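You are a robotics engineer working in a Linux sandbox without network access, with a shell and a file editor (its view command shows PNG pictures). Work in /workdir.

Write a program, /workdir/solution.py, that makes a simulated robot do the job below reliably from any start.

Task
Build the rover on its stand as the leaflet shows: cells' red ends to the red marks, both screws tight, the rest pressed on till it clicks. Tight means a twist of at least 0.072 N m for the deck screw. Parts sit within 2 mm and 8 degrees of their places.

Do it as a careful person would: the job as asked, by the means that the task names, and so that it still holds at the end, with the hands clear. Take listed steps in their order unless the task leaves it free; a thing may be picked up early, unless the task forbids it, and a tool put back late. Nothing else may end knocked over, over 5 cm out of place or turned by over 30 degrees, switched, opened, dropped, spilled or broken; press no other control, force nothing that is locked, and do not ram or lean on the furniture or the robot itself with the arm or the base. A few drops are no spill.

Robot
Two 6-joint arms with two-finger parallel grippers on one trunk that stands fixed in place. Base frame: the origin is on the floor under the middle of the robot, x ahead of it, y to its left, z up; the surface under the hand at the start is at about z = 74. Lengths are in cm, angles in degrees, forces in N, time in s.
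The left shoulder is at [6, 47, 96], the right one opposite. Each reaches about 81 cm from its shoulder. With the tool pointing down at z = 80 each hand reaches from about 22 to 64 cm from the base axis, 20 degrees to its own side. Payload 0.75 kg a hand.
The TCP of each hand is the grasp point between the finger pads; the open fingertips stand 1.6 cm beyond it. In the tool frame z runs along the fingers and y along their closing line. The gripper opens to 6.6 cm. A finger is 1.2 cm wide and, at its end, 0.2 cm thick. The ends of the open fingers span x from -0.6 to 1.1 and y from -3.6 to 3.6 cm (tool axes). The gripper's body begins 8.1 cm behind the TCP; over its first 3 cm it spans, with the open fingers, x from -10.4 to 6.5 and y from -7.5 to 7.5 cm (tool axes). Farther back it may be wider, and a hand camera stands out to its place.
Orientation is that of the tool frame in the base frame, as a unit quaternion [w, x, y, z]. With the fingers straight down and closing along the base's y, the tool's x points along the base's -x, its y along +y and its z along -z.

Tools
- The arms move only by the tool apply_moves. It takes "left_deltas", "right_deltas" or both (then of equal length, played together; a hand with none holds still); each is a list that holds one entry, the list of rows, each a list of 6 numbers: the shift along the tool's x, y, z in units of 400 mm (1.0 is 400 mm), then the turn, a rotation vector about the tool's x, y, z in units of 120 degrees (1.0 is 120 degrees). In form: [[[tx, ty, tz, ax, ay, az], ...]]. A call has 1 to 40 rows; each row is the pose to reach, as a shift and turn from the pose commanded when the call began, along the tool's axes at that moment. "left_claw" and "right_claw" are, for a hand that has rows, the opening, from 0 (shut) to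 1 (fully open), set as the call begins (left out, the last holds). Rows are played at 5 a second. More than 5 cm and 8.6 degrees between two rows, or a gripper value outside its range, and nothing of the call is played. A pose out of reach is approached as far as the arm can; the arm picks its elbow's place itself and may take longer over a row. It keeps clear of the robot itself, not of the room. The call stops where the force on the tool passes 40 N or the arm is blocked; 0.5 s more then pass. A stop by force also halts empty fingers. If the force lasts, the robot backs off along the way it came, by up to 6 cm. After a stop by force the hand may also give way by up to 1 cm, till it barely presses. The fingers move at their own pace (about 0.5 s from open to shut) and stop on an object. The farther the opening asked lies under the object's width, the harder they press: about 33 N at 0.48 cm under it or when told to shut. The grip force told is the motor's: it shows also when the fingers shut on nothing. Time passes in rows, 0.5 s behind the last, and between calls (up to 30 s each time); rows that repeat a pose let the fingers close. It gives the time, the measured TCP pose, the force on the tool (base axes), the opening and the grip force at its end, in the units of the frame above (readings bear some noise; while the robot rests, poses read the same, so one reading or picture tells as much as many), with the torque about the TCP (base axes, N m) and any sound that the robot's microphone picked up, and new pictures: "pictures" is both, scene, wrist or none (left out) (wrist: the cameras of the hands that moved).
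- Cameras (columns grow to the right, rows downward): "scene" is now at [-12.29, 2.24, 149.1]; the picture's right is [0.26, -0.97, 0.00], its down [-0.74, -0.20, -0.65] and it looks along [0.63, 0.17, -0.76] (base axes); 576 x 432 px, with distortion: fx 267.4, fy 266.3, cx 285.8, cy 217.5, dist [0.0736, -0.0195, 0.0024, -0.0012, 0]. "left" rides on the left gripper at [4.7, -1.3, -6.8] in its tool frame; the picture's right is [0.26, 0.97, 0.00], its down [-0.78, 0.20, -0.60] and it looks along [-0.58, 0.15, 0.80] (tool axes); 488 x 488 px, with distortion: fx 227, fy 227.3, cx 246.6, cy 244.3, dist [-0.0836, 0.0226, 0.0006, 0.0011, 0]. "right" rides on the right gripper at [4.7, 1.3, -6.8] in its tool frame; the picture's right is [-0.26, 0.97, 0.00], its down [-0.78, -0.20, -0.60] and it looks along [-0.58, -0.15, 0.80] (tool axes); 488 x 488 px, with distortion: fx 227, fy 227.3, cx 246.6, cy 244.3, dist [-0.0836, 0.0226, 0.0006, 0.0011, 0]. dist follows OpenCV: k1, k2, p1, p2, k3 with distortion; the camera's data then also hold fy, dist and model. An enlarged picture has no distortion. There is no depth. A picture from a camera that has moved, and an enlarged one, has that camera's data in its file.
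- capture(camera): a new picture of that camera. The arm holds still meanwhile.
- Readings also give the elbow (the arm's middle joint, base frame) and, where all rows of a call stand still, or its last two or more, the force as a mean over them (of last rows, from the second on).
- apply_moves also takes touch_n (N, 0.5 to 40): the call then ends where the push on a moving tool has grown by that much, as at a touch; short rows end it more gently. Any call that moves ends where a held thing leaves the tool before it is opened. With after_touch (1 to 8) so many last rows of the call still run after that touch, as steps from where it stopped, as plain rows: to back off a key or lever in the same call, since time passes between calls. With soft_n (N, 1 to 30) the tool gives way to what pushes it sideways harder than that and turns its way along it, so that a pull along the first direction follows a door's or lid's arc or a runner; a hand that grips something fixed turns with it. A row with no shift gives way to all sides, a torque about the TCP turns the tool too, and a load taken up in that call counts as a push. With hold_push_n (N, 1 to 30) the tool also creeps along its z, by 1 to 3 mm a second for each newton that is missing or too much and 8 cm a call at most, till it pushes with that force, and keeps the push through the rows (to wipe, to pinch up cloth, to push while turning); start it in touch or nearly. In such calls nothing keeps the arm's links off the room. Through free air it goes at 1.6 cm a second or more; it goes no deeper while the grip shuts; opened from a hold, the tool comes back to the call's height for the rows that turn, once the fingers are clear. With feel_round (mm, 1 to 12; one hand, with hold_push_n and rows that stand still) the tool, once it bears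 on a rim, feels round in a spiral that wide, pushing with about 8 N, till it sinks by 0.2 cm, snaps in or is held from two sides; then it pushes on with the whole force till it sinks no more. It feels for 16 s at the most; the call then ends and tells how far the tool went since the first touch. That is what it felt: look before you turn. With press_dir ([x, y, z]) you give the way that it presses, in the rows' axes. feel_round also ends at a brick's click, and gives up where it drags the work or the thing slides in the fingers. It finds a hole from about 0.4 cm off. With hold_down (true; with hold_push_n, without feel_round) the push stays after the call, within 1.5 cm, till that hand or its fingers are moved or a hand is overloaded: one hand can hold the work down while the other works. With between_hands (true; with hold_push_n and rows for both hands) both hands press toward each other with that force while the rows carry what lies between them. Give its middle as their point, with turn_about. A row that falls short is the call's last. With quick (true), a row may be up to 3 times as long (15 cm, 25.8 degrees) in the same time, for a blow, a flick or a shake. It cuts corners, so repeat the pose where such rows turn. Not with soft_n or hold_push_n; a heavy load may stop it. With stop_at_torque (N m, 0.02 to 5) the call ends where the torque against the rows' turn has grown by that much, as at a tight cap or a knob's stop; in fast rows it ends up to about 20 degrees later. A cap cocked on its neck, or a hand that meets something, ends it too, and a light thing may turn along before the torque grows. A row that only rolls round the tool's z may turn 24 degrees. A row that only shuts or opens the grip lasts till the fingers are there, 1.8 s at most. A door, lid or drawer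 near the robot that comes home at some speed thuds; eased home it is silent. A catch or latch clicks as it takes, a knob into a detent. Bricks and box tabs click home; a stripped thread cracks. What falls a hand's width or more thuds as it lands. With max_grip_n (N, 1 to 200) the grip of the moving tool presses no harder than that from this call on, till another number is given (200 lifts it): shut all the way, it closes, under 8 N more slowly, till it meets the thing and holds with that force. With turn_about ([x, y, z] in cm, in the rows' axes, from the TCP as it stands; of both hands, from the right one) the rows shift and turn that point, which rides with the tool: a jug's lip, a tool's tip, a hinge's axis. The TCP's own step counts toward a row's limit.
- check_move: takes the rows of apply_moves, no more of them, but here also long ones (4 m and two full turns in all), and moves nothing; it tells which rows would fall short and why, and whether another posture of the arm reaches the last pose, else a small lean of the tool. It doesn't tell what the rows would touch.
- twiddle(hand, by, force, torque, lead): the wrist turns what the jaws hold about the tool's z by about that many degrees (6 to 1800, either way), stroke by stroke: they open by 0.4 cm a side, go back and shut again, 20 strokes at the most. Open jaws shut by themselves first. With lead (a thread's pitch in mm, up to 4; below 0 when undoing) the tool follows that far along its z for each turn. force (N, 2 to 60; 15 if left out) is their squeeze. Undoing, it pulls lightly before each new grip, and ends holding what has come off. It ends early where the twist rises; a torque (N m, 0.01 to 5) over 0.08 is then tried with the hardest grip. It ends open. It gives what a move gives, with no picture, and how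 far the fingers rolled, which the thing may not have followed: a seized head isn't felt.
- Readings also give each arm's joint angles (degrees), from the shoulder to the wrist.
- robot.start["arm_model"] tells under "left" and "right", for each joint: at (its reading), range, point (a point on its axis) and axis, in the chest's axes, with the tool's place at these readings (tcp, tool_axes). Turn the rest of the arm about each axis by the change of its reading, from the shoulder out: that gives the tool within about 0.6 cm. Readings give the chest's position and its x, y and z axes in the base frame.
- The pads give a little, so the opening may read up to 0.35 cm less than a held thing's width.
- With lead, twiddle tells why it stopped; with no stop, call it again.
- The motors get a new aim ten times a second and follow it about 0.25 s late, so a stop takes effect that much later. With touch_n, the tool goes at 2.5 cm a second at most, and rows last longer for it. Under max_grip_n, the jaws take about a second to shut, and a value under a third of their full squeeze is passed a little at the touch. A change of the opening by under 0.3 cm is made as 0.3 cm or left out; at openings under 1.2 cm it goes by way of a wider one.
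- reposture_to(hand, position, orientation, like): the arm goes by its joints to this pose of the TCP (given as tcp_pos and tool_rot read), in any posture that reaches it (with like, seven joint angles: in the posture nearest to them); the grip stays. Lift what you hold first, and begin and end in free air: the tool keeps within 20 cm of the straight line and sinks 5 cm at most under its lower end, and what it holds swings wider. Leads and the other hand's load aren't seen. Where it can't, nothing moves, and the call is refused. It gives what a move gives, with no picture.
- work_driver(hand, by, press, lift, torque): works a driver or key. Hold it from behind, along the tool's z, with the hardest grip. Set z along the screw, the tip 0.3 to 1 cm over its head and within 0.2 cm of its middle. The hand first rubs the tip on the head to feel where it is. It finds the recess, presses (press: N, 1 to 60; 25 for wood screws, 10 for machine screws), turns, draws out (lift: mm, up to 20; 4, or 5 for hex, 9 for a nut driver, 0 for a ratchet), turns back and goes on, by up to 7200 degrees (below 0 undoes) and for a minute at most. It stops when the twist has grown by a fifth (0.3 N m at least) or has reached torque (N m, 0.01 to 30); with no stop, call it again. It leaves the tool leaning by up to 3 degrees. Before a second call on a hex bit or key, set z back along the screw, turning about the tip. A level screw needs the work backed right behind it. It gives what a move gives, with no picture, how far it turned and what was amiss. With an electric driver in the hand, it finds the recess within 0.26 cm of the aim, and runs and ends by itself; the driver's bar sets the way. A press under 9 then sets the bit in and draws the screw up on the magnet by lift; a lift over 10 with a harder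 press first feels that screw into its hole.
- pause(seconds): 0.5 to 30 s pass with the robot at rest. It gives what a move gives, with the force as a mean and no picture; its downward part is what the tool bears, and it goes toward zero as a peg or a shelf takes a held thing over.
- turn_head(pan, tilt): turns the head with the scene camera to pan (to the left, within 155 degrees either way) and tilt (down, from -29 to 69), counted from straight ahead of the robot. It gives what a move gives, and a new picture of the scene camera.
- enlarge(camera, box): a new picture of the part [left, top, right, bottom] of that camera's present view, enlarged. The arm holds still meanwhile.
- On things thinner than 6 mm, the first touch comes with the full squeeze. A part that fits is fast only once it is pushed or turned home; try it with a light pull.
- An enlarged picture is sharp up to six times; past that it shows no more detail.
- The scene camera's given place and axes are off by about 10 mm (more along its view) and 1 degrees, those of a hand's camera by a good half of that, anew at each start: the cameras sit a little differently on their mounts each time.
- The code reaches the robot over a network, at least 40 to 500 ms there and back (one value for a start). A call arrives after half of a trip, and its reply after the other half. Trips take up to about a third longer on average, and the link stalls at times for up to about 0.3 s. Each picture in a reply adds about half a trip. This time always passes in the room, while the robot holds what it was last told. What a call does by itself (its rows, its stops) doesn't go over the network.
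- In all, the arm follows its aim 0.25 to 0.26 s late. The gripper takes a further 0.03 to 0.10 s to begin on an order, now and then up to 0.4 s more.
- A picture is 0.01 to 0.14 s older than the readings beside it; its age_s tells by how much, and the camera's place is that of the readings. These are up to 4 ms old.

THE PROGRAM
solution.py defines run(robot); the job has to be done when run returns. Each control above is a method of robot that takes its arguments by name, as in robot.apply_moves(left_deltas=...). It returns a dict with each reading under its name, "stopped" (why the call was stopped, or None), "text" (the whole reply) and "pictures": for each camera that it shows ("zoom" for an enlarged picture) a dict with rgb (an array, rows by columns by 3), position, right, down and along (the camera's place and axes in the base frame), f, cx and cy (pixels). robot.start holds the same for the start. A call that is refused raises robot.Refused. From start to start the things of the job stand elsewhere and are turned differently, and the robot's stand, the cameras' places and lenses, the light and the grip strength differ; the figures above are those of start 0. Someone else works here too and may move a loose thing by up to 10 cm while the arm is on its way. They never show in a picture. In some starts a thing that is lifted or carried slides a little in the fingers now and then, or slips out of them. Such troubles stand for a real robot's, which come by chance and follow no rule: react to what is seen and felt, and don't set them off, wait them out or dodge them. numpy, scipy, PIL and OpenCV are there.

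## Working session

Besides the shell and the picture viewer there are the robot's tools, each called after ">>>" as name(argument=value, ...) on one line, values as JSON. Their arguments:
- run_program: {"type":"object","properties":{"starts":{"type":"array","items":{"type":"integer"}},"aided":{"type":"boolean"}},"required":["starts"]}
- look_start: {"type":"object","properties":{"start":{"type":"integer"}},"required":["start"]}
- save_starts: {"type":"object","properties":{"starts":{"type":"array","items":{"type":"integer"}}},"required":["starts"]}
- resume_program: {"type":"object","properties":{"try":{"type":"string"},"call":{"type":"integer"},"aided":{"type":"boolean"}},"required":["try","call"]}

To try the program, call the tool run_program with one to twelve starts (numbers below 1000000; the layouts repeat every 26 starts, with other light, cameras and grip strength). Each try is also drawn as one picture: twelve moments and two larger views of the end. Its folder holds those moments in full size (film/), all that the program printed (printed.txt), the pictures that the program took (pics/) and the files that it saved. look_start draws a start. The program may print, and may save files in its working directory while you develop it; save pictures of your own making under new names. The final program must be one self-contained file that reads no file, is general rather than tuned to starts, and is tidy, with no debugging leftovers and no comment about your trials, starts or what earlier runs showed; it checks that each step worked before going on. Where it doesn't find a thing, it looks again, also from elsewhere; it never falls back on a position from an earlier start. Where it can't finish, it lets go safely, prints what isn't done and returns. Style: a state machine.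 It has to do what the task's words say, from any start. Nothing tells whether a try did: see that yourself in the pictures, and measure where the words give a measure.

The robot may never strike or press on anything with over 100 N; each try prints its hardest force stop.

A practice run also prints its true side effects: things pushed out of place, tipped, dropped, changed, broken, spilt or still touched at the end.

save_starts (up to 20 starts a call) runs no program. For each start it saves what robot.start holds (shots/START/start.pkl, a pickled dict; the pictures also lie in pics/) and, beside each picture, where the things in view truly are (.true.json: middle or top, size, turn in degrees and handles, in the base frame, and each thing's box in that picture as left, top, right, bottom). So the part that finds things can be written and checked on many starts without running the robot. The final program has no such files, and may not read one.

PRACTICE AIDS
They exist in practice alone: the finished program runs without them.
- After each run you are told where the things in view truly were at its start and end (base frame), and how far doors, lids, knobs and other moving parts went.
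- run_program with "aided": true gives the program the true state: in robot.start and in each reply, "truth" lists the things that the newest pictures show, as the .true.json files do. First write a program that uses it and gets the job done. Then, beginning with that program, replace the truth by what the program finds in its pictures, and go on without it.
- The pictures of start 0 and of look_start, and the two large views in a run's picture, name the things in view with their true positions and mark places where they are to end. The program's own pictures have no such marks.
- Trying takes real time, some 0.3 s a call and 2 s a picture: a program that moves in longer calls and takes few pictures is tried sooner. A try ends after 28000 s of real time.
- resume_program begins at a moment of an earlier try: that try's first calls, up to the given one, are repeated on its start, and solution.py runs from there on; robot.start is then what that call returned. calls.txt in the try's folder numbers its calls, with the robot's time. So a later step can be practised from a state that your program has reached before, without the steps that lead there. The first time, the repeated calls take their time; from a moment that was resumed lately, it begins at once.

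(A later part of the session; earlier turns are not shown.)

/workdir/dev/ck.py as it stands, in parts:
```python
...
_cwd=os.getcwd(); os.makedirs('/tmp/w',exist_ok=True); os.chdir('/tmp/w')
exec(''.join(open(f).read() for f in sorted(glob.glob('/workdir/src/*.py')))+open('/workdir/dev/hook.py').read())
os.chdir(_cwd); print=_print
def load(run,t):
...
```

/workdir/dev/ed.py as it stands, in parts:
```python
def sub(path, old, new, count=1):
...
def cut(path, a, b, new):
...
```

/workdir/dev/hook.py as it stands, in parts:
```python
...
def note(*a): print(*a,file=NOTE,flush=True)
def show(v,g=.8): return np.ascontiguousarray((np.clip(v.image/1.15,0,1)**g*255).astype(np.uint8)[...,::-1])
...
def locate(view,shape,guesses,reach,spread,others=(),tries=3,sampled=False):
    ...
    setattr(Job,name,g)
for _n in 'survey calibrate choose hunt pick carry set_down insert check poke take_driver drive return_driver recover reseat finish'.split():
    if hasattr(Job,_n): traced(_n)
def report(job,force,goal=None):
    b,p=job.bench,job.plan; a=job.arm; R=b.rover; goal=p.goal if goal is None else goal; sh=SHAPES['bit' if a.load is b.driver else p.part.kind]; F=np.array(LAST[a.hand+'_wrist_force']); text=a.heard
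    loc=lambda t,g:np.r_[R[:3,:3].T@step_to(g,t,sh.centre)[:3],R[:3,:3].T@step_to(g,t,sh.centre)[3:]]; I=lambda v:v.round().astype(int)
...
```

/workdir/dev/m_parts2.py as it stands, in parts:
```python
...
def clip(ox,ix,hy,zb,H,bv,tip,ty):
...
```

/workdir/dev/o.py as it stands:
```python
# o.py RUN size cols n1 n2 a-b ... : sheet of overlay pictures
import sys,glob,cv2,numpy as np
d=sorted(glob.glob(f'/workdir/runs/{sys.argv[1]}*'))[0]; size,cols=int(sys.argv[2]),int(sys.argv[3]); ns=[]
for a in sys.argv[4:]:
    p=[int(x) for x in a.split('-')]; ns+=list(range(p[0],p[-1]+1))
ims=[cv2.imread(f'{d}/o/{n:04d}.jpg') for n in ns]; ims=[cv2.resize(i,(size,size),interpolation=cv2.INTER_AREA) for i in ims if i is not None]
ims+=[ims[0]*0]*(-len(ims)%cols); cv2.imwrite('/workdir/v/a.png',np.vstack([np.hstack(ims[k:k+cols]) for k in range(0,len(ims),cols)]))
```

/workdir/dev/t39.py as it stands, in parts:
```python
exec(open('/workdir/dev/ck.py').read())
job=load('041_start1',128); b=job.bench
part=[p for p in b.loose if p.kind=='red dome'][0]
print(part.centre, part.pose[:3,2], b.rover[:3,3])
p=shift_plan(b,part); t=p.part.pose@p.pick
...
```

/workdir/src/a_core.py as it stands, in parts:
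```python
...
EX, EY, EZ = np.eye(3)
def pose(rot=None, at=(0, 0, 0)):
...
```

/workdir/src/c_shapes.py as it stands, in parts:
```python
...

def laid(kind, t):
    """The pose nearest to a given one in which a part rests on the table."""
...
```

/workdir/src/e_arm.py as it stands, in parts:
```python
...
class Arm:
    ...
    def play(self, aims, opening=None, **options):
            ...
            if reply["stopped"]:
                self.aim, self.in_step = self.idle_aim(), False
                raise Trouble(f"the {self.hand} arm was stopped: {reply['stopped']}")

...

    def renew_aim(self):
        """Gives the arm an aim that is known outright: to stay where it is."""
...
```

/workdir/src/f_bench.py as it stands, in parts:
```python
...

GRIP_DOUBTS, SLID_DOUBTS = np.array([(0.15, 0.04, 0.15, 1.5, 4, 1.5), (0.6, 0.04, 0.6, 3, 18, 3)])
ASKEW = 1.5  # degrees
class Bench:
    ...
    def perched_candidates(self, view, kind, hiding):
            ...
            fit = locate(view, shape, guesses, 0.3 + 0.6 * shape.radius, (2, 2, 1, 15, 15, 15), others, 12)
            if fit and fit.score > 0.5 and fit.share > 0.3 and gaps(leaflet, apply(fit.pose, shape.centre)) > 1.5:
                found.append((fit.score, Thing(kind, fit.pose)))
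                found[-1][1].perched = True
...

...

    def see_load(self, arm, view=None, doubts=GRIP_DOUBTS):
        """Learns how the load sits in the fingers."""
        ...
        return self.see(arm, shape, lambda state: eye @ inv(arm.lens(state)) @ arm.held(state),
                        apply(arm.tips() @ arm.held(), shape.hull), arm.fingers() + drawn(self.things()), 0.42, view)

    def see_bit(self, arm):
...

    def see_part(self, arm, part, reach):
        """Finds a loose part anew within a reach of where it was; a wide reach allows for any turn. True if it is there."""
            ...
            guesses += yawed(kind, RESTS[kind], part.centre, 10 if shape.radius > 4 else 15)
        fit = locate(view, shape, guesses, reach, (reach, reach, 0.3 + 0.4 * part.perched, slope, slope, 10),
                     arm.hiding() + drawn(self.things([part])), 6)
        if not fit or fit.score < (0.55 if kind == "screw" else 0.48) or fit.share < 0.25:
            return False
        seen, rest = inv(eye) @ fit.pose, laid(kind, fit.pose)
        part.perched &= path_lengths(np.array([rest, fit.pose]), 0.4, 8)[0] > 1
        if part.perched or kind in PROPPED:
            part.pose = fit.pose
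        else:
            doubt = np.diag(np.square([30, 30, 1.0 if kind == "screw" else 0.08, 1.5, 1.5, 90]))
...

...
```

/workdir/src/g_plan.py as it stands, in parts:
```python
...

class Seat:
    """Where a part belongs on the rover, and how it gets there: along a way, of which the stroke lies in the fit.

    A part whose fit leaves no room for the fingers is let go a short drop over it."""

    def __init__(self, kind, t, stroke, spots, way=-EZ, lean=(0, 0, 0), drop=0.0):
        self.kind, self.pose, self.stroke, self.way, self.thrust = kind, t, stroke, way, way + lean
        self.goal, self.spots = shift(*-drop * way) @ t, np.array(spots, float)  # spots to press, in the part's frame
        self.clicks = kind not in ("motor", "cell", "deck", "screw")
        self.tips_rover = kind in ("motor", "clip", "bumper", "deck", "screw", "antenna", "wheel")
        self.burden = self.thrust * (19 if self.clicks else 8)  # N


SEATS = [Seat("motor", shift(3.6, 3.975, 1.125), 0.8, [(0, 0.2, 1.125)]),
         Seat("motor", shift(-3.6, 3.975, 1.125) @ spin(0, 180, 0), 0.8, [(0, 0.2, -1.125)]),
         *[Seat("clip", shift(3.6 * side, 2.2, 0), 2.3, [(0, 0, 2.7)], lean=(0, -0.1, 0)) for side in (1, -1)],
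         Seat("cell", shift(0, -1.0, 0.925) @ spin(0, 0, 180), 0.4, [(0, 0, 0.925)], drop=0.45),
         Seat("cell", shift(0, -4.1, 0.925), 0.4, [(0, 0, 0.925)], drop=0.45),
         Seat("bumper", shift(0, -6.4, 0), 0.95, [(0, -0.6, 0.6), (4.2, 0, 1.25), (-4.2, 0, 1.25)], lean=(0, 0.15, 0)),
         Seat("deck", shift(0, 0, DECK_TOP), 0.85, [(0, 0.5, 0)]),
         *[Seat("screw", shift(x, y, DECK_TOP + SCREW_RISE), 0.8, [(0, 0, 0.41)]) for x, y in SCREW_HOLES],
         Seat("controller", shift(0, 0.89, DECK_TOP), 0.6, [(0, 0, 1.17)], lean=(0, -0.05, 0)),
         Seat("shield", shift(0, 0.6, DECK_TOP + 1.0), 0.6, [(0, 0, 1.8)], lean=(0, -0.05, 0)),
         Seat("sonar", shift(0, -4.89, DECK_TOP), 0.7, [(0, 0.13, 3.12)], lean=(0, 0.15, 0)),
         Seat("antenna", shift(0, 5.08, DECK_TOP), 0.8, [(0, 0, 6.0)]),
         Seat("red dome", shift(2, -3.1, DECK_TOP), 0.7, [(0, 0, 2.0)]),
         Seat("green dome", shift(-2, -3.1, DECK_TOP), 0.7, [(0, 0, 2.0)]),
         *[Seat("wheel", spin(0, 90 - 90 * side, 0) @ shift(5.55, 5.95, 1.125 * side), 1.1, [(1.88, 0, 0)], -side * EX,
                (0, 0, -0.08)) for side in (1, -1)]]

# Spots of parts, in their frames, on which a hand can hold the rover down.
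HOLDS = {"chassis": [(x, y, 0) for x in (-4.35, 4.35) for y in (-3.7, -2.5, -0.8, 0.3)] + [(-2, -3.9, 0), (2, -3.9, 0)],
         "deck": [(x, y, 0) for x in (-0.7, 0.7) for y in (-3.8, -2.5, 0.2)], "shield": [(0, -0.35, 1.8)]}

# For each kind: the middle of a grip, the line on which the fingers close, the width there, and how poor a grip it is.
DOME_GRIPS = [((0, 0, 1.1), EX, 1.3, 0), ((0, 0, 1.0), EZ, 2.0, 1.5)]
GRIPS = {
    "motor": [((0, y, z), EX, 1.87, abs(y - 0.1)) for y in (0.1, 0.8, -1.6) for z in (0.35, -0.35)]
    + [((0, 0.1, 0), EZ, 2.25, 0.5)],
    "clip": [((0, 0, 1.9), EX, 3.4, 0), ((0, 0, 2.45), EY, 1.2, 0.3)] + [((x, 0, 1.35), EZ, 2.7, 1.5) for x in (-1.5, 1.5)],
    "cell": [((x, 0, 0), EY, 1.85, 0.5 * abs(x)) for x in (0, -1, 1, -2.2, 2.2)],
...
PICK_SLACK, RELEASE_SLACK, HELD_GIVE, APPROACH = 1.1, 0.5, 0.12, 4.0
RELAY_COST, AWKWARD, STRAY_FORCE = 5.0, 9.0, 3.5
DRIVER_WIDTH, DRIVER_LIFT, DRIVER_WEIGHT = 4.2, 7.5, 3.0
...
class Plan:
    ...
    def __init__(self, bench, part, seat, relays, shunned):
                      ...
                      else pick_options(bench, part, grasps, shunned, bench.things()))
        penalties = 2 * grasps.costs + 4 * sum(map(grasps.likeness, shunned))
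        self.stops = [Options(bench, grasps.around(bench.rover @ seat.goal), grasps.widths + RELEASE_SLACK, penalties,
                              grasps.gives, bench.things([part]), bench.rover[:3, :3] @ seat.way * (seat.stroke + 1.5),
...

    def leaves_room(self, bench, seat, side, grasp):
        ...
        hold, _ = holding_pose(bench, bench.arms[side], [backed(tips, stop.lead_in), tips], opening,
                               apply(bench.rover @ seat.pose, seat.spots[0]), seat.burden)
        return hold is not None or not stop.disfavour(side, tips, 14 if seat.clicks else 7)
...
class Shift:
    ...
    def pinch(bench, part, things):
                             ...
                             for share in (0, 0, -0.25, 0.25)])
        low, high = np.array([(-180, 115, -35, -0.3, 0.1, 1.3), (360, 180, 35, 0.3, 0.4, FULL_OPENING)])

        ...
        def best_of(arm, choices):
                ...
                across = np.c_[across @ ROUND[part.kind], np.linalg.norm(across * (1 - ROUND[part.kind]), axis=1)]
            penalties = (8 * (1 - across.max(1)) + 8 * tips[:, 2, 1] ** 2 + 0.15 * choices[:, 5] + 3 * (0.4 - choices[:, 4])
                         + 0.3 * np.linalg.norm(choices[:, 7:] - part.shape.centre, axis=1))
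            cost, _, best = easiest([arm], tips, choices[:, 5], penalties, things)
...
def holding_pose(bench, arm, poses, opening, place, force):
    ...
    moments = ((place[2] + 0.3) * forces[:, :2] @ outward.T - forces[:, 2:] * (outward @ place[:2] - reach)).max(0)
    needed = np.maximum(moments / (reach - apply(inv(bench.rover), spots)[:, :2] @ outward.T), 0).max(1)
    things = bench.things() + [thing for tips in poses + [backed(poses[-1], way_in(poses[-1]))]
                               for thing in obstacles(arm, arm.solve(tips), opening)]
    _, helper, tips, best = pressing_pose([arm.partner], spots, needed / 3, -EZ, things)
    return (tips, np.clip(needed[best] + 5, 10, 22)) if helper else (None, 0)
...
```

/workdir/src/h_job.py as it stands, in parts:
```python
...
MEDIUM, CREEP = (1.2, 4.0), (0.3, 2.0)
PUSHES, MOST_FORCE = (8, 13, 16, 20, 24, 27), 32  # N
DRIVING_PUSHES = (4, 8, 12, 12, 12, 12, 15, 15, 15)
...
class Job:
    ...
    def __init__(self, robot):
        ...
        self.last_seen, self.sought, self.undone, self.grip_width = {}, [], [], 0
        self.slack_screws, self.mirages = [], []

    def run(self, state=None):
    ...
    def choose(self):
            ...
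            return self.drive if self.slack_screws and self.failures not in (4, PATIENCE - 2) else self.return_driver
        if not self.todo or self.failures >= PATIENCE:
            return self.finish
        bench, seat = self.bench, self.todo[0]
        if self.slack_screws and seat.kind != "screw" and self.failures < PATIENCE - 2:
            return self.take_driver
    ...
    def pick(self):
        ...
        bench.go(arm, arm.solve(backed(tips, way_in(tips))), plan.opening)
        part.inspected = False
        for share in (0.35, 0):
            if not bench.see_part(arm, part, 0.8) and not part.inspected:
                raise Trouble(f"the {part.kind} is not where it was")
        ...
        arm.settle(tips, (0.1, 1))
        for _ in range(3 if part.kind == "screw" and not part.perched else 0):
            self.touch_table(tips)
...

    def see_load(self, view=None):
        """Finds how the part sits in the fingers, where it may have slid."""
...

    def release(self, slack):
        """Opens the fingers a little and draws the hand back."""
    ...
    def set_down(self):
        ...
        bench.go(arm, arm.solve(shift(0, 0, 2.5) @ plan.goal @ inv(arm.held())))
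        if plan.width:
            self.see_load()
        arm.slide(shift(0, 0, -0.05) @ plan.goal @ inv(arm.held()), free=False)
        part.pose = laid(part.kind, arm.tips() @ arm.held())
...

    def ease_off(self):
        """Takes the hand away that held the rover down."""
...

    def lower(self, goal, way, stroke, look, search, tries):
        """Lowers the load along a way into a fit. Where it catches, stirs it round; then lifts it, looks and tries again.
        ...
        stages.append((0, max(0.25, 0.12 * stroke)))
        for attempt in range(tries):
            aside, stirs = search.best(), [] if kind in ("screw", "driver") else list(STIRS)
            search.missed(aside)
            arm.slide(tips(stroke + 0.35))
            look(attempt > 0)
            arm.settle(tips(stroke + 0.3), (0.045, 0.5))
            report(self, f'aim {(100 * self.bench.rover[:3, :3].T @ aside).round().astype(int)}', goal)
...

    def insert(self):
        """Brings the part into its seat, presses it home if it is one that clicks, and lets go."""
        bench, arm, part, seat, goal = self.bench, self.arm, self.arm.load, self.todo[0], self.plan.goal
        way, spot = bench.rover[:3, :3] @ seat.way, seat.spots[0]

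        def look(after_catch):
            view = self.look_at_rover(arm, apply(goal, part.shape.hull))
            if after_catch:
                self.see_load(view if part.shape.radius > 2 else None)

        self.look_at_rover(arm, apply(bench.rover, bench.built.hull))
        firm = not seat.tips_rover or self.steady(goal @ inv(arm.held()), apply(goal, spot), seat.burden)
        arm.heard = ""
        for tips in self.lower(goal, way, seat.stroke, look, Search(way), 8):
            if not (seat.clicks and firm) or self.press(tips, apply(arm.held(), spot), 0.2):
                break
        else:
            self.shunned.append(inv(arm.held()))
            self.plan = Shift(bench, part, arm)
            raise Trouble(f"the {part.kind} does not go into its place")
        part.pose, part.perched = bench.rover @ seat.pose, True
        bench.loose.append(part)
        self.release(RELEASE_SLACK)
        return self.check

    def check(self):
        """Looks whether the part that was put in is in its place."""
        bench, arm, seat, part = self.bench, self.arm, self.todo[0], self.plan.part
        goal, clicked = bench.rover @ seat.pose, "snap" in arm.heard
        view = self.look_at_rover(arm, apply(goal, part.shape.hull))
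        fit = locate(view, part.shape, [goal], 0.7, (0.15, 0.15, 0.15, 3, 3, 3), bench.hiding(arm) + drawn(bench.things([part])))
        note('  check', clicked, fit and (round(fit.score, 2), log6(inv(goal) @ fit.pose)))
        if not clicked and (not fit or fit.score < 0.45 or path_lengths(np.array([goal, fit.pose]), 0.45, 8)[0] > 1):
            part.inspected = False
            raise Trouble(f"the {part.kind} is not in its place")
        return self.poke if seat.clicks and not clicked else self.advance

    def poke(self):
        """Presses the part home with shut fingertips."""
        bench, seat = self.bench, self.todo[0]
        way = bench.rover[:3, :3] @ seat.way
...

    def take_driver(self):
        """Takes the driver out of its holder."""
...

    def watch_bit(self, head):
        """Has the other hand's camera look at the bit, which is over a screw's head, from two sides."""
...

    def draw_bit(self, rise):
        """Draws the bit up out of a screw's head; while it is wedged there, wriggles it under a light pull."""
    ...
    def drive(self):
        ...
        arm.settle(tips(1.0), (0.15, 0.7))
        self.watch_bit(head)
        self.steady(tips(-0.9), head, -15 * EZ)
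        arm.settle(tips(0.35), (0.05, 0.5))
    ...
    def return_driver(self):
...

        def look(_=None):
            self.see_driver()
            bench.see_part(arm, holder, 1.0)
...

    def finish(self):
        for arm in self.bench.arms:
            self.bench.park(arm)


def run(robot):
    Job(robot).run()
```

View /workdir/v/a.png

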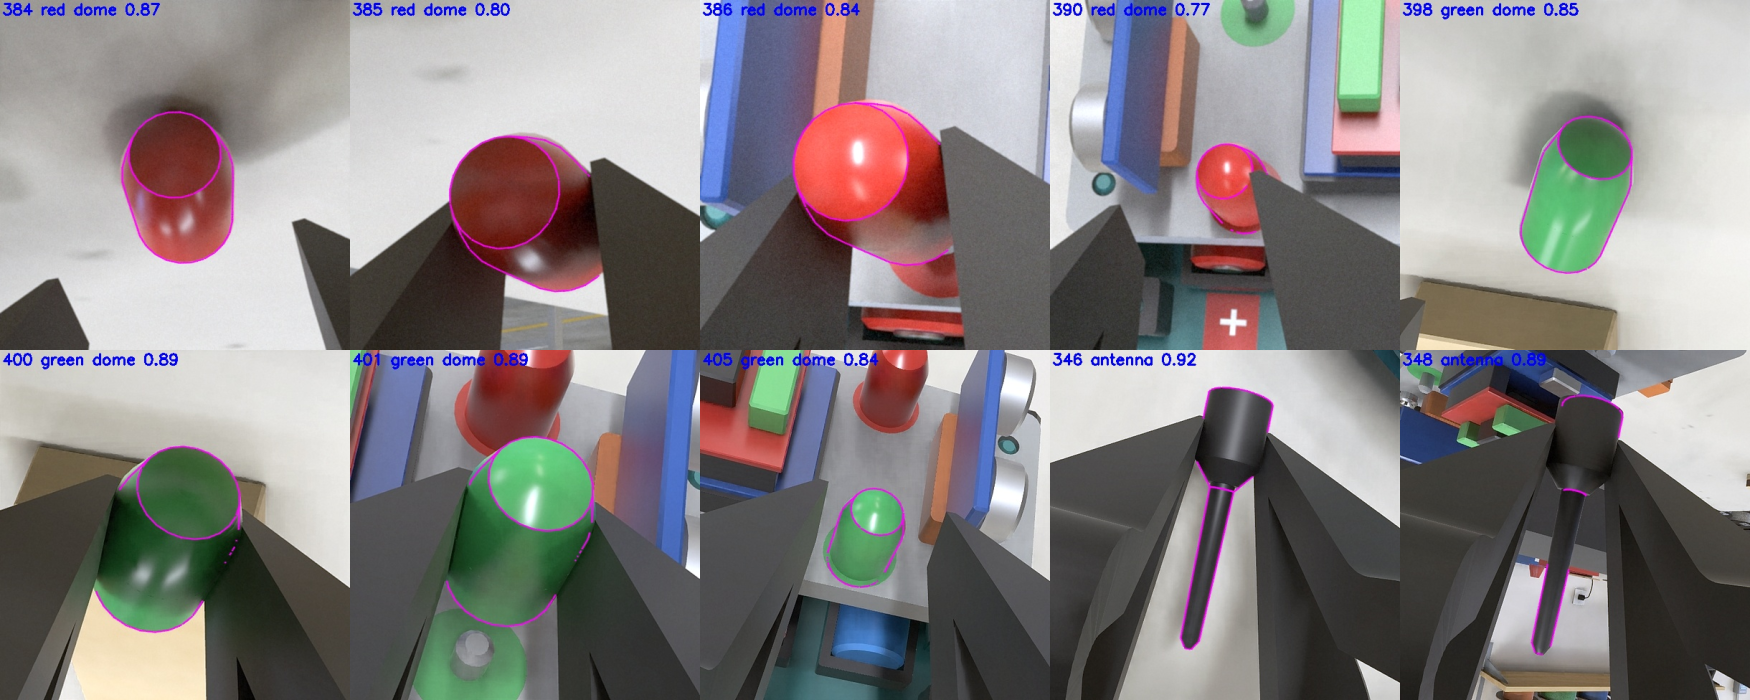

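```bash
cd /workdir && sed -n '/^def seeds/,/^def yawed/p' src/d_vision.py | head -32; sed -n '/    def cover(/,/^class Sketch/p' src/d_vision.py | head -40; sed -n 733,746p runs/041_start1/notes.txt | cut -c1-100; python3 dev/o.py 041_start1 300 4 383-385 395
```

```text
def seeds(view, colour, size, height, others, allowed, count, on_top=False):
    """Places at a height where a view shows a patch of a colour, about size cm across, that the others don't explain.

    The patch lies beside the others, unless it may be on top of them."""
    scale = view.scale(view.ground(view.size[None] / 2, height)[0])
    view = view.painted(scale) if colour == "glitter" else view
    small = view.patch((0, 0), view.size, min(1.0, max(3.0, 7 / size) / scale))
    blur = size * scale * small.focal / view.focal / 2.5
    strength = likeness(small.hsv, COLOURS.index(colour))
    if colour in ("glitter", "black") and not on_top:
        around = cv2.morphologyEx(small.hsv[..., 2], cv2.MORPH_CLOSE, np.ones((int(blur * 3) | 1,) * 2))
        strength = strength * ramp((around - 0.4) / 0.4)
    alike = [COLOURS.index(name) for name in (("shiny", "steel") if colour == "glitter" else (colour,))]
    strength = strength * (small.unexplained(others, 2, alike) if on_top else small.unexplained(others, 1))
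    blob = cv2.GaussianBlur(strength, (0, 0), blur) - 0.9 * cv2.GaussianBlur(strength, (0, 0), 2 * blur)
    rows, columns = np.nonzero((blob == ndimage.maximum_filter(blob, int(blur * 4) | 1)) & (blob > 0.02))
    order = np.argsort(-blob[rows, columns])
    places = small.ground(np.c_[columns, rows][order], height)
    return places[allowed(places)][:count]


def upright(kind, t):
    """Whether a part is round about the vertical."""
    return kind in ROUND and abs(t[2, :3] @ ROUND[kind]) > 0.9


def yawed(kind, rests, place, step):
    def cover(self, things):
        """Notes the things that may hide, or lie behind, what is looked for."""
        self.stride = max(1, round(np.sqrt(self.size.prod()) / 130))
        near, _, self.behind = self.render(things, self.stride)
        self.front = ndimage.maximum_filter(near, 3)

    def covering(self, pixels):
        at = np.minimum(np.clip(pixels / self.stride + 0.5, 0, None).astype(int), np.array(self.front.shape[::-1]) - 1)
        return self.front[at[:, 1], at[:, 0]], self.behind[at[:, 1], at[:, 0]]

    def smooth(self):
        return cv2.GaussianBlur(np.sqrt(np.maximum(self.image, 0) + 0.05), (0, 0), 0.8)

    def hsv(self):
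        return tones(cv2.GaussianBlur(self.image, (0, 0), 0.7))

    def shows(self, pixels, colours):
        at = np.clip(np.round(pixels).astype(int), 0, self.size - 1)
        return likeness(self.hsv[at[:, 1], at[:, 0]], colours)

    def unexplained(self, things, margin, colours=range(len(COLOURS))):
        """A mask of the pixels that are not on the things' faces of some colours, nor within a margin of them."""
        known = np.uint8(np.isin(self.render(things, 2)[2], colours))
        known = cv2.resize(known, None, fx=2, fy=2)[:self.size[1], :self.size[0]]
        return 1 - cv2.dilate(known, np.ones((2 * margin + 1,) * 2))

    def layers(self, margin):
        """Maps of the colours, and of edges by their direction, with a margin round them."""
        gx, gy = (cv2.Sobel(self.smooth, -1, dx, 1 - dx) / 8 for dx in (1, 0))
        xx, xy, yy = (gx * gx).sum(2), (gx * gy).sum(2), (gy * gy).sum(2)
        total = xx + yy + 0.0008
        along = cv2.GaussianBlur(np.dstack([(xx - yy) / total, 2 * xy / total]), (0, 0), 1.0)
        maps = [likeness(self.hsv, k) for k in range(len(COLOURS))]
        maps += [along @ np.float32([np.cos(a), np.sin(a)]) for a in np.arange(DIRECTIONS) * 2 * np.pi / DIRECTIONS]
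        return np.pad(np.float32(maps), ((0, 0), (margin, margin), (margin, margin)))


class Sketch:
   #380 red dome 0.86 sh0.23 [  0.57   0.12  -0.12 -19.67   6.28  31.59] n700 r1.1 0.4s
   #381 red dome 0.48 sh0.27 [  0.04  -0.31   0.08 151.41  23.15  33.83] n700 r1.1 0.6s
   #382 red dome 0.86 sh0.27 [  1.7    0.08  -1.1  -28.59   0.34 107.31] n700 r1.1 0.6s
   #383 red dome 0.40 sh0.64 [  -0.35   -0.33    0.06  -43.34    1.51 -111.96] n700 r1.1 0.5s
   #384 red dome 0.68 sh0.67 [  -0.77    0.1     0.1    29.05 -130.34   22.18] n700 r1.1 0.5s
   #385 red dome 0.58 sh1.00 [  0.3   -1.24  -1.14   7.61  -0.33 -11.45] n1 r2.5 0.1s
CK call 1092
choose t2298 w1350 red dome
pick t2298 w1361 red dome right cost 24.8 direct False red dome tilt 33>50 w1.3 at [ 43. -11.  78.]
   #386 red dome 0.54 sh1.00 [  0.32   0.33  -0.54 -13.05   9.14   2.77] n1 r0.8 0.1s
  !! Trouble("the right arm can't reach")
recover t2313 w1364 red dome
CK call 1097
choose t2318 w1365 red dome
```

View /workdir/v/a.png

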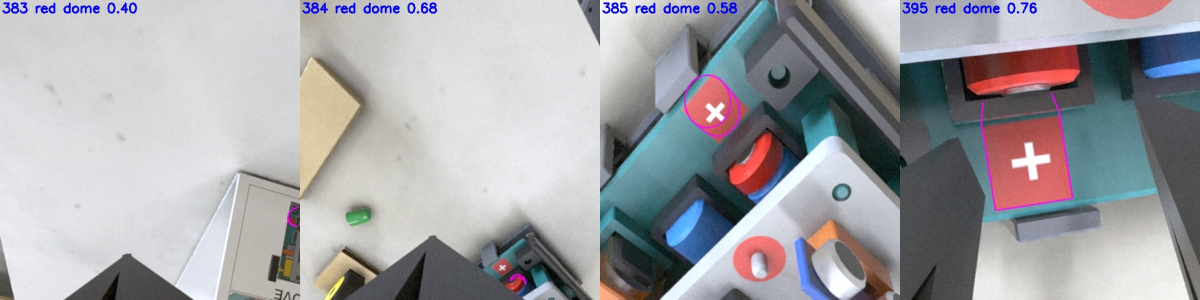

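```bash
cd /workdir && cp -r src /tmp/src_041 && cat > /tmp/e1.py <<'E'
exec(open('/workdir/dev/ed.py').read())
G='/workdir/src/g_plan.py'; H='/workdir/src/h_job.py'; F='/workdir/src/f_bench.py'; A='/workdir/src/e_arm.py'; C='/workdir/src/c_shapes.py'
# ---- seats
cut(G,'class Seat:','# For each kind: the middle of a grip','''class Seat:
    """Where a part belongs on the rover, and how it gets there: along a way, of which the stroke lies in the fit.

    It is pressed at a spot of its frame, or poked at some. If the fit leaves no room for the fingers, it drops the last bit."""

    def __init__(self, kind, t, stroke, spot, way=-EZ, lean=(0, 0, 0), drop=0.0, pokes=None):
        self.kind, self.pose, self.stroke, self.way, self.thrust = kind, t, stroke, way, way + lean
        self.goal, self.spot, self.pokes = shift(*-drop * way) @ t, np.array(spot, float), [spot] if pokes is None else pokes
        self.clicks = kind not in ("motor", "cell", "deck", "screw")
        self.tips_rover = kind in ("motor", "clip", "bumper", "deck", "screw", "antenna", "wheel")
        self.burden = self.thrust * (19 if self.clicks else 8)  # N

    def rocks(self):
        """Turns that help the part home. One that is pressed from the side is not rocked in a way that lifts its mate."""
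        sizes = abs(self.pose[:3, :3]) @ (SHAPES[self.kind].high - SHAPES[self.kind].low)
        return [sign * axis * np.clip(14 / abs(sizes @ np.cross(axis, self.way)), 1.3, 3.5)
                for axis in ((EX, EY) if self.way[2] else (EZ,)) for sign in (-1, 1)]


SEATS = [Seat("motor", shift(3.6, 3.975, 1.125), 0.8, (0, 0.2, 1.125)),
         Seat("motor", shift(-3.6, 3.975, 1.125) @ spin(0, 180, 0), 0.8, (0, 0.2, -1.125)),
         *[Seat("clip", shift(3.6 * side, 2.2, 0), 2.3, (0, 0, 2.7), lean=(0, -0.1, 0), pokes=[(0, 0, 2.7), (0.5 * side, 0, 2.7)])
           for side in (1, -1)],
         Seat("cell", shift(0, -1.0, 0.925) @ spin(0, 0, 180), 0.4, (0, 0, 0.925), drop=0.45),
         Seat("cell", shift(0, -4.1, 0.925), 0.4, (0, 0, 0.925), drop=0.45),
         Seat("bumper", shift(0, -6.4, 0), 0.95, (0, -0.6, 0.6), lean=(0, 0.15, 0), pokes=[]),
         Seat("deck", shift(0, 0, DECK_TOP), 0.85, (0, 0.5, 0)),
         *[Seat("screw", shift(x, y, DECK_TOP + SCREW_RISE), 0.8, (0, 0, 0.41)) for x, y in SCREW_HOLES],
         Seat("controller", shift(0, 0.89, DECK_TOP), 0.6, (0, 0, 1.17), lean=(0, -0.05, 0)),
         Seat("shield", shift(0, 0.6, DECK_TOP + 1.0), 0.6, (0, 0, 1.8), lean=(0, -0.05, 0)),
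         Seat("sonar", shift(0, -4.89, DECK_TOP), 0.7, (0, 0.13, 3.12), lean=(0, 0.15, 0)),
         Seat("antenna", shift(0, 5.08, DECK_TOP), 0.8, (0, 0, 6.0)),
         Seat("red dome", shift(2, -3.1, DECK_TOP), 0.7, (0, 0, 2.0)),
         Seat("green dome", shift(-2, -3.1, DECK_TOP), 0.7, (0, 0, 2.0)),
         *[Seat("wheel", spin(0, 90 - 90 * side, 0) @ shift(5.55, 5.95, 1.125 * side), 1.1, (1.88, 0, 0), -side * EX,
                (0, 0, -0.25)) for side in (1, -1)]]

# Spots of parts, in their frames, on which a hand can hold the rover down.
HOLDS = {"chassis": [(x, y, 0) for x in (-4.35, 4.35) for y in (-3.7, -2.5, -0.8, 0.3)],
         "deck": [(x, y, 0) for x, y in ((-0.7, -2.5), (0.7, -2.5), (0, -2.9), (-1.6, -1.7), (1.6, -1.7), (0, -0.2))],
         "shield": [(0, -0.35, 1.8)]}

''')
sub(G,'''        penalties = 2 * grasps.costs + 4 * sum(map(grasps.likeness, shunned))
''','''        off_line = np.linalg.norm(np.cross(grasps.poses[:, :3, 3] - seat.spot, seat.way @ seat.pose[:3, :3]), axis=1)
        penalties = (2 * grasps.costs + 4 * sum(map(grasps.likeness, shunned))
                     + np.where(seat.clicks & (off_line > 2), np.inf, 0))
''')
sub(G,'seat.spots[0]), seat.burden)','seat.spot), seat.burden)')
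sub(G,'''    needed = np.maximum(moments / (reach - apply(inv(bench.rover), spots)[:, :2] @ outward.T), 0).max(1)
''','''    local = apply(inv(bench.rover), spots)
    levers = reach - local[:, :2] @ outward.T - STRAY_SLOPE * (local[:, 2:] + 0.3)
    needed = np.maximum(moments / np.maximum(levers, 0.3), 0).max(1)
''')
sub(G,'spots, needed / 3, -EZ, things)','spots, needed / 3 + 6 * ramp(0.6 - levers.min(1)), -EZ, things)')
sub(G,'RELAY_COST, AWKWARD, STRAY_FORCE = 5.0, 9.0, 3.5','RELAY_COST, AWKWARD, STRAY_FORCE, STRAY_SLOPE = 5.0, 9.0, 3.5, 0.25')
# ---- pinch
sub(G,'(360, 180, 35, 0.3, 0.4, FULL_OPENING)','(360, 180, 35, 0.3, 0.55, FULL_OPENING)')
sub(G,'''            penalties = (8 * (1 - across.max(1)) + 8 * tips[:, 2, 1] ** 2 + 0.15 * choices[:, 5] + 3 * (0.4 - choices[:, 4])
''','''            bite = np.minimum(choices[:, 4], 0.55 - abs(choices[:, 3])) + 0.15 * (part.kind not in ROUND or part.kind == "screw")
            penalties = (8 * (1 - across.max(1)) + 8 * tips[:, 2, 1] ** 2 + 0.15 * choices[:, 5] + 16 * ramp(1 - bite / 0.45) ** 2
''')
# ---- arms
sub(A,'''                self.aim, self.in_step = self.idle_aim(), False
''','''                for arm in (self, self.partner):
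                    arm.aim, arm.in_step = arm.idle_aim(), False
''')
sub(A,'''    def renew_aim(self):''','''    def grip(self):
        """Shuts the fingers softly, so that nothing is flicked away, and then firmly."""
        for force in (6, 200):
            self.set_opening(0, max_grip_n=force)

    def renew_aim(self):''')
# ---- bench
sub(C,'''def laid(kind, t):''','''def untwisted(kind, t, like):
    """The pose of a part that looks the same as a given one and is nearest to another."""
    axis = ROUND.get(kind, 0 * EZ)
    return t @ spin(*axis * (rotvec(inv(t) @ like) @ axis))


def laid(kind, t):''')
sub(F,'''            part.pose = fit.pose
''','''            part.pose = untwisted(kind, fit.pose, part.pose)
''')
sub(F,'''        fit = locate(view, shape, guesses, reach, (reach, reach, 0.3 + 0.4 * part.perched, slope, slope, 10),
                     arm.hiding() + drawn(self.things([part])), 6)
        if not fit or fit.score < (0.55 if kind == "screw" else 0.48) or fit.share < 0.25:
            return False
''','''        others = arm.hiding() + drawn(self.things([part]))
        fit = locate(view, shape, guesses, reach, (reach, reach, 0.3 + 0.4 * part.perched, slope, slope, 10), others, 6)
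        if not fit or fit.score < (0.55 if kind == "screw" else 0.48) or fit.share < 0.25 or (
                part.perched and explained(view, shape, fit.pose, others)):
            return False
''')
sub(F,'''            if fit and fit.score > 0.5 and fit.share > 0.3 and gaps(leaflet, apply(fit.pose, shape.centre)) > 1.5:
''','''            if (fit and fit.score > 0.5 and fit.share > 0.3 and gaps(leaflet, apply(fit.pose, shape.centre)) > 1.5
                    and not explained(view, shape, fit.pose, others)):
''')
sub('/workdir/src/d_vision.py','def seeds(view','''def explained(view, shape, t, others):
    """Whether other things account for the colours that a shape at a pose would show."""
    view.cover(others)
    sketch = Sketch(view, shape, t)
    return sketch.weights @ (view.covering(sketch.spots)[1] == sketch.colours) > 0.6


def seeds(view''')
sub(F,'''GRIP_DOUBTS, SLID_DOUBTS = np.array([(0.15, 0.04, 0.15, 1.5, 4, 1.5), (0.6, 0.04, 0.6, 3, 18, 3)])''',
'''GRIP_DOUBTS, WATCH_DOUBTS, SLID_DOUBTS = np.array([(0.15, 0.04, 0.15, 1.5, 4, 1.5), (0.25, 0.1, 0.25, 2, 6, 2),
                                                   (0.6, 0.04, 0.6, 3, 18, 3)])''')
sub(F,'''arm.fingers() + drawn(self.things()), 0.42, view)''','''arm.fingers() + drawn(self.things()),
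                        0.6 if arm.load.kind == "screw" else 0.42)''')
sub(F,'def see_load(self, arm, view=None, doubts=GRIP_DOUBTS):','def see_load(self, arm, doubts):')
cut(F,'    def watch_bit(self','    def see_part(self','''    def watch_load(self, arm, view):
        """Learns where the load is, or the tip of the driver, from a view of the other hand's camera."""
        shape, least, hiding = arm.load.shape, 0.6, arm.fingers() + arm.partner.fingers() + drawn(self.things())
        if arm.load is self.driver:
            shape, least, hiding = SHAPES["bit"], 0.72, hiding + [(SHAPES["handle"], arm.tips() @ arm.held())]
        return self.see(arm, shape, lambda state: arm.tips(None, state) @ arm.held(state), None, hiding, least, view)

''')
# ---- job
sub(H,'''        self.slack_screws, self.mirages = [], []
''','''        self.slack_screws, self.mirages, self.placed, self.watches, self.rounds = [], [], None, 0, 0
''')
sub(H,'''        if not self.todo or self.failures >= PATIENCE:
            return self.finish
        bench, seat = self.bench, self.todo[0]
''','''        self.rounds += 1
        if not self.todo or self.failures >= PATIENCE or self.rounds > 4 * PATIENCE:
            return self.finish
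        if self.placed:
            return self.check
        bench, seat = self.bench, self.todo[0]
''')
sub(H,'''        for _ in range(3 if part.kind == "screw" and not part.perched else 0):''','''        for _ in range(3 if (part.kind == "screw" or not plan.width) and over_table(tips, arm.opening) < 0.4 else 0):''')
sub(H,'''        part.inspected = False
        arm.set_opening(0)
''','''        part.inspected = False
        arm.grip()
''')
cut(H,'    def see_load(self, view=None):','    def release(self','''    def sees_load(self):
        """Finds how the part sits in the fingers, where it may have slid. False if that doesn't show."""
        return any(self.bench.see_load(self.arm, doubts) for doubts in (GRIP_DOUBTS, SLID_DOUBTS))

    def see_load(self):
        if not self.sees_load():
            raise Trouble(f"the {self.arm.load.kind} can't be made out in the fingers")

    def carry(self):
        """Brings the part over its goal; if the way it is held doesn't allow for that goal, another is planned."""
        bench, arm, seat = self.bench, self.arm, self.todo[0]

        def lead_in():
            return bench.rover[:3, :3] @ seat.way * (seat.stroke + 1.5) if self.plan.direct else -2.5 * EZ

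        self.sees_load()
        self.watches = 0
        for _ in range(3):
            tips = self.plan.goal @ inv(arm.held())
            if hand_costs(arm, tips, arm.opening + RELEASE_SLACK, bench.things(), lead_in(), HELD_GIVE, RELEASE_SLACK) == np.inf:
                self.shunned.append(self.plan.grasp)
                self.plan = best_plan(bench, [arm.load], seat, self.shunned)
            if not self.plan.direct:
                return self.set_down
            before = arm.held()
            bench.go(arm, arm.solve(backed(self.plan.goal @ inv(before), lead_in())))
            if not self.sees_load():
                return self.watch
            if path_lengths(np.array([before, arm.held()]), 0.3, 4)[0] < 1:
                return self.insert
        raise Trouble(f"the {seat.kind} does not stay put in the fingers")

''')
sub(H,'''        if plan.width:
            self.see_load()
''','''        if plan.width:
            self.sees_load()
''')
cut(H,'    def ease_off(self):','    def lower(self','''    def lift_off(self):
        """Lifts the hand that held the rover down."""
        helper = self.arm.partner
        if not helper.parked and self.bench.room(helper, helper.joints) < 1:
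            helper.relax()
            helper.slide(shift(0, 0, 2) @ helper.tips(), MEDIUM)

    def ease_off(self):
        self.lift_off()
        self.bench.park(self.arm.partner)

    def press(self, seat, tips, point, play=np.inf):
        """Pushes harder and harder on a point of the fingertips' frame, and rocks the part, till there is a sound.

        The push leans against any drift to the side. False if a light one leaves the point short by more than some play."""
        arm, rover = self.arm, self.bench.rover[:3, :3]
        way, pivot, start = rover @ seat.way, apply(tips, point), apply(arm.tips(), point)
        force = PUSHES[0] * rover @ seat.thrust
        arm.push(tips, 0 * force, force, point)
        report(self, PUSHES[0])
        if "snap" not in arm.heard and (pivot - apply(arm.tips(), point)) @ way > play:
            return False
        for size in PUSHES[1:]:
            for rock in [0 * EZ] + (seat.rocks() + [0 * EZ] if size > PUSHES[1] else []):
                drift = apply(arm.tips(), point) - start
                if "snap" in arm.heard or "pop" in arm.heard or norm(drift) > 0.7 or norm(arm.force) > MOST_FORCE:
                    return True
                before, force = force, size * rover @ seat.thrust - np.clip(20 * (drift - way * (drift @ way)), -4, 4)
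                arm.push(nudged(tips, pivot, np.r_[0, 0, 0, rover @ rock]), before, force, point, 2 if rock.any() else 4)
                if "snap" in arm.heard or not rock.any(): report(self, size)
        return True

''')
sub(H,'PUSHES, MOST_FORCE = (8, 13, 16, 20, 24, 27), 32  # N','PUSHES, MOST_FORCE = (8, 13, 16, 20, 24, 27), 31  # N')
sub(H,'''        for attempt in range(tries):
            aside, stirs''','''        for _ in range(tries):
            aside, stirs''')
sub(H,'            look(attempt > 0)\n','            look()\n')
sub(H,'        def look(_=None):\n','        def look():\n')
cut(H,'    def insert(self):','    def take_driver(self):','''    def insert(self):
        """Brings the part into its seat, presses it home if it is one that clicks, and lets go."""
        bench, arm, part, seat, goal = self.bench, self.arm, self.arm.load, self.todo[0], self.plan.goal
        look = functools.partial(self.look_at_rover, arm, apply(goal, part.shape.hull))
        self.look_at_rover(arm, apply(bench.rover, bench.built.hull))
        firm = not seat.tips_rover or self.steady(goal @ inv(arm.held()), apply(goal, seat.spot), seat.burden)
        arm.heard = ""
        for tips in self.lower(goal, bench.rover[:3, :3] @ seat.way, seat.stroke, look,
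                               Search(bench.rover[:3, :3] @ seat.way), 2 + self.watches):
            if not (seat.clicks and firm) or self.press(seat, tips, apply(arm.held(), seat.spot), 0.2):
                break
        else:
            if self.watches < 2:
                return self.watch
            self.shunned.append(inv(arm.held()))
            self.plan = Shift(bench, part, arm)
            raise Trouble(f"the {part.kind} does not go into its place")
        part.pose, part.perched, self.placed = bench.rover @ seat.pose, True, part
        bench.loose.append(part)
        self.release(RELEASE_SLACK)
        if arm.heard.rfind("snap") > arm.heard.rfind("pop"):
            return self.advance
        return self.mend if "pop" in arm.heard and "snap" not in arm.heard else self.check

    def watch_load(self, points):
        """Has the other hand's camera look at some points of the load from two sides. Gives from how many it saw them."""
        bench, arm, helper, middle = self.bench, self.arm, self.arm.partner, points.mean(0)
        self.lift_off()
        postures = bench.viewpoints(helper, middle, (5, 8, 11), (20, 40, 55, 70))
        sights, seen_from = unit((helper.tips(postures) @ helper.mount)[:, :3, 3] - middle), []
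        in_the_way = gaps(obstacles(arm, arm.joints)[:1] + bench.fitted, middle + np.arange(2, 14.0)[:, None, None] * sights)
        costs = 3 * abs(sights[:, 2] - 0.5) + 2 * ramp(0.3 - in_the_way).sum(0) + 0.3 * bench.random.random(len(postures))
        for _ in range(min(4, len(postures))):
            alike = sum(abs(unit(sights[:, :2]) @ side) for side in seen_from)
            best = (costs + 2 * alike + np.linalg.norm(postures - helper.joints, axis=1) / 300).argmin()
            costs += np.exp(-np.linalg.norm(sights - sights[best], axis=1) / 0.2)
            bench.go(helper, postures[best])
            view = helper.camera.look(helper.eye(), points, 3)
            helper.shaken(bench.rover[:3, 3])
            if bench.see_rover(helper) and bench.see_rover(helper, view):
                view.eye = helper.eye()
                before = arm.tips() @ arm.held()
                seen_from += [unit(sights[best, :2])] if bench.watch_load(arm, view) else []
                note('  watch', len(seen_from), (step_to(before, arm.tips() @ arm.held(), apply(inv(before), middle)).reshape(2, 3) @ bench.rover[:3, :3]).ravel(), sights[best] @ bench.rover[:3, :3])
            if len(seen_from) == 2:
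                break
        return len(seen_from)

    def watch(self):
        """Finds with the other hand's camera where the part really is: its own sees poorly how far off it is."""
        bench, arm, seat, goal = self.bench, self.arm, self.todo[0], self.plan.goal
        self.watches += 1
        arm.slide(backed(goal @ inv(arm.held()), bench.rover[:3, :3] @ seat.way * (seat.stroke + 0.6)))
        self.look_at_rover(arm, apply(goal, arm.load.shape.hull))
        seen = self.sees_load()
        arm.carry(arm.load, arm.held(), WATCH_DOUBTS if seen else np.maximum(WATCH_DOUBTS, SLID_DOUBTS))
        if not self.watch_load(apply(arm.tips() @ arm.held(), arm.load.shape.hull)) and not seen:
            raise Trouble(f"the {seat.kind} can't be made out in the fingers")
        self.ease_off()
        return self.insert

    def shows_in_place(self, part):
        """Whether the camera of the hand at work shows a part at the next seat."""
        bench, goal = self.bench, self.bench.rover @ self.todo[0].pose
        view = self.look_at_rover(self.arm, apply(goal, part.shape.hull))
        fit = locate(view, part.shape, [goal], 0.7, (0.15, 0.15, 0.15, 3, 3, 3),
                     bench.hiding(self.arm) + drawn(bench.things([part])))
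        note('  check', fit and (round(fit.score, 2), log6(inv(goal) @ fit.pose)))
        return fit and fit.score > 0.45 and path_lengths(np.array([goal, fit.pose]), 0.45, max(8, 14 / part.shape.radius))[0] < 1

    def check(self):
        """Looks whether the part that was put in is in its place; if that doesn't show, looks again from elsewhere."""
        part = self.placed
        if norm(self.arm.tips()[:3, 3] - part.centre) > 11 or not self.shows_in_place(part):
            self.ease_off()
            if not self.face(part.centre, (9, 12)) or not self.shows_in_place(part):
                self.placed, part.inspected = None, False
                raise Trouble(f"the {part.kind} is not in its place")
        return self.poke if self.todo[0].clicks else self.advance

    def press_home(self, seat):
        """Presses on a part that is in its seat with shut fingertips. True if it clicks."""
        bench, way = self.bench, self.bench.rover[:3, :3] @ seat.way
        for spot in seat.pokes:
            self.ease_off()
            spot = apply(bench.rover @ seat.pose, np.array(spot))
            arm, tips = poking_pose(bench, seat, spot)
            if arm:
                bench.go(self.use(arm), arm.solve(backed(tips, 2 * way)), 0)
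                if seat.tips_rover:
                    self.steady(tips, spot, seat.burden)
                arm.heard = ""
                self.land(arm, tips, way)
                self.poking = tips
                self.press(seat, tips, np.zeros(3))
                arm.relax()
                arm.slide(backed(tips, 2.5 * way), MEDIUM)
                if "snap" in arm.heard:
                    return True
        return False

    def poke(self):
        """Presses the part home; if it won't click, it is taken out and put in anew."""
        seat = self.todo[0]
        if not self.press_home(seat):
            if self.failures < PATIENCE // 2:
                self.shunned.append(self.plan.grasp)
                self.placed.inspected, self.placed = False, None
                raise Trouble(f"the {seat.kind} has not clicked")
            self.undone.append(f"the {seat.kind} has not clicked")
        return self.advance

    def mend(self):
        """Presses the nearest part home again, as something has popped out of its catch."""
        fitted = [seat for seat in SEATS if seat.clicks and seat not in self.todo]
        seat = min(fitted, key=lambda seat: norm((seat.pose - self.todo[0].pose)[:3, 3]), default=None)
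        if seat and not self.press_home(seat):
            self.undone.append(f"the {seat.kind} may have come loose")
        return self.check

    def advance(self):
        seat = self.todo.pop(0)
        self.bench.loose.remove(self.placed)
        self.bench.add_to_rover(Thing(seat.kind, self.bench.rover @ seat.pose))
        self.slack_screws += self.bench.fitted[-1:] if seat.kind == "screw" else []
        self.failures, self.rounds, self.shunned, self.placed = 0, 0, [], None
        self.ease_off()
        return self.choose

''')
cut(H,'    def watch_bit(self, head):','    def draw_bit','')
sub(H,'        self.watch_bit(head)\n','        self.watch_load(np.array([head, head + 3 * EZ]))\n')
sub(H,'''    def finish(self):
        for arm''','''    def finish(self):
        """Makes sure that the rover sits straight on its stand, and takes the hands away."""
        bench = self.bench
        if self.failures < PATIENCE and self.face(bench.rover[:3, 3], (16, 20)):
            self.look_at_rover(self.arm, apply(bench.rover, bench.built.hull))
        for arm''')
sub('/workdir/dev/hook.py',"insert check poke take_driver","insert watch mend check poke take_driver")
sub('/workdir/dev/hook.py',"a.load is b.driver else p.part.kind]","a.load is b.driver else p.part.kind]")
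E
python3 /tmp/e1.py && cat dev/e20.py && grep -n "spots\b" src/g_plan.py src/h_job.py | grep -v holding | head; dev/mk.sh hook; grep -n "CK call\|^pick" runs/041_start2/notes.txt | grep -B1 "bumper" | head -2 | cut -c1-80;  grep -n "CK call\|^pick" runs/041_start0/notes.txt | grep -B1 "antenna\|wheel" | cut -c1-80; python3 dev/t39.py
```

```text
2871 solution.py
226:CK call 405
228:pick t900 w533 bumper left cost 7.5 direct True bumper tilt 0>0 w0.625 at [5
717:CK call 1104
719:pick t2458 w1406 antenna left cost 5.1 direct True antenna tilt 41>50 w1.57 
796:CK call 1228
798:pick t2788 w1659 antenna left cost 2.9 direct True antenna tilt 20>20 w1.57 
--
875:CK call 1340
877:pick t3031 w1783 wheel left cost 0.4 direct True wheel tilt 12>10 w5.2 at [4
909:CK call 1384
911:pick t3157 w1866 wheel left cost 2.6 direct True wheel tilt 14>31 w5.2 at [4
[60.8  -4.75 74.65] [-0.95  0.3   0.  ] [47.2  -6.38 76.8 ]
right 11.514425940991217 2.699385977191409 red dome
[[ 0.87  0.25  0.42 61.1 ]
 [ 0.1  -0.93  0.35 -4.68]
 [ 0.48 -0.26 -0.84 74.71]
 [ 0.    0.    0.    1.  ]]
rel [0.3  0.06 0.06] y.axis -0.5156128490285571 over 0.07077999464966922 [  37.   67.   41.    2.   41. -156.] 2.059329673230053Traceback (most recent call last):
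  File "/tmp/e1.py", line 4, in <module>
    cut(G,'class Seat:','# For each kind: the middle of a grip','''class Seat:
    ~~~^^^^^^^^^^^^^^^^^^^^^^^^^^^^^^^^^^^^^^^^^^^^^^^^^^^^^^^^^^^^^^^^^^^^^^^
        """Where a part belongs on the rover, and how it gets there: along a way, of which the stroke lies in the fit.
        ^^^^^^^^^^^^^^^^^^^^^^^^^^^^^^^^^^^^^^^^^^^^^^^^^^^^^^^^^^^^^^^^^^^^^^^^^^^^^^^^^^^^^^^^^^^^^^^^^^^^^^^^^^^^^^
    ...<39 lines>...
    
    
    ''')
    ^^^^
  File "<string>", line 4, in cut
FileNotFoundError: [Errno 2] No such file or directory: '/workdir//workdir/src/g_plan.py'
```

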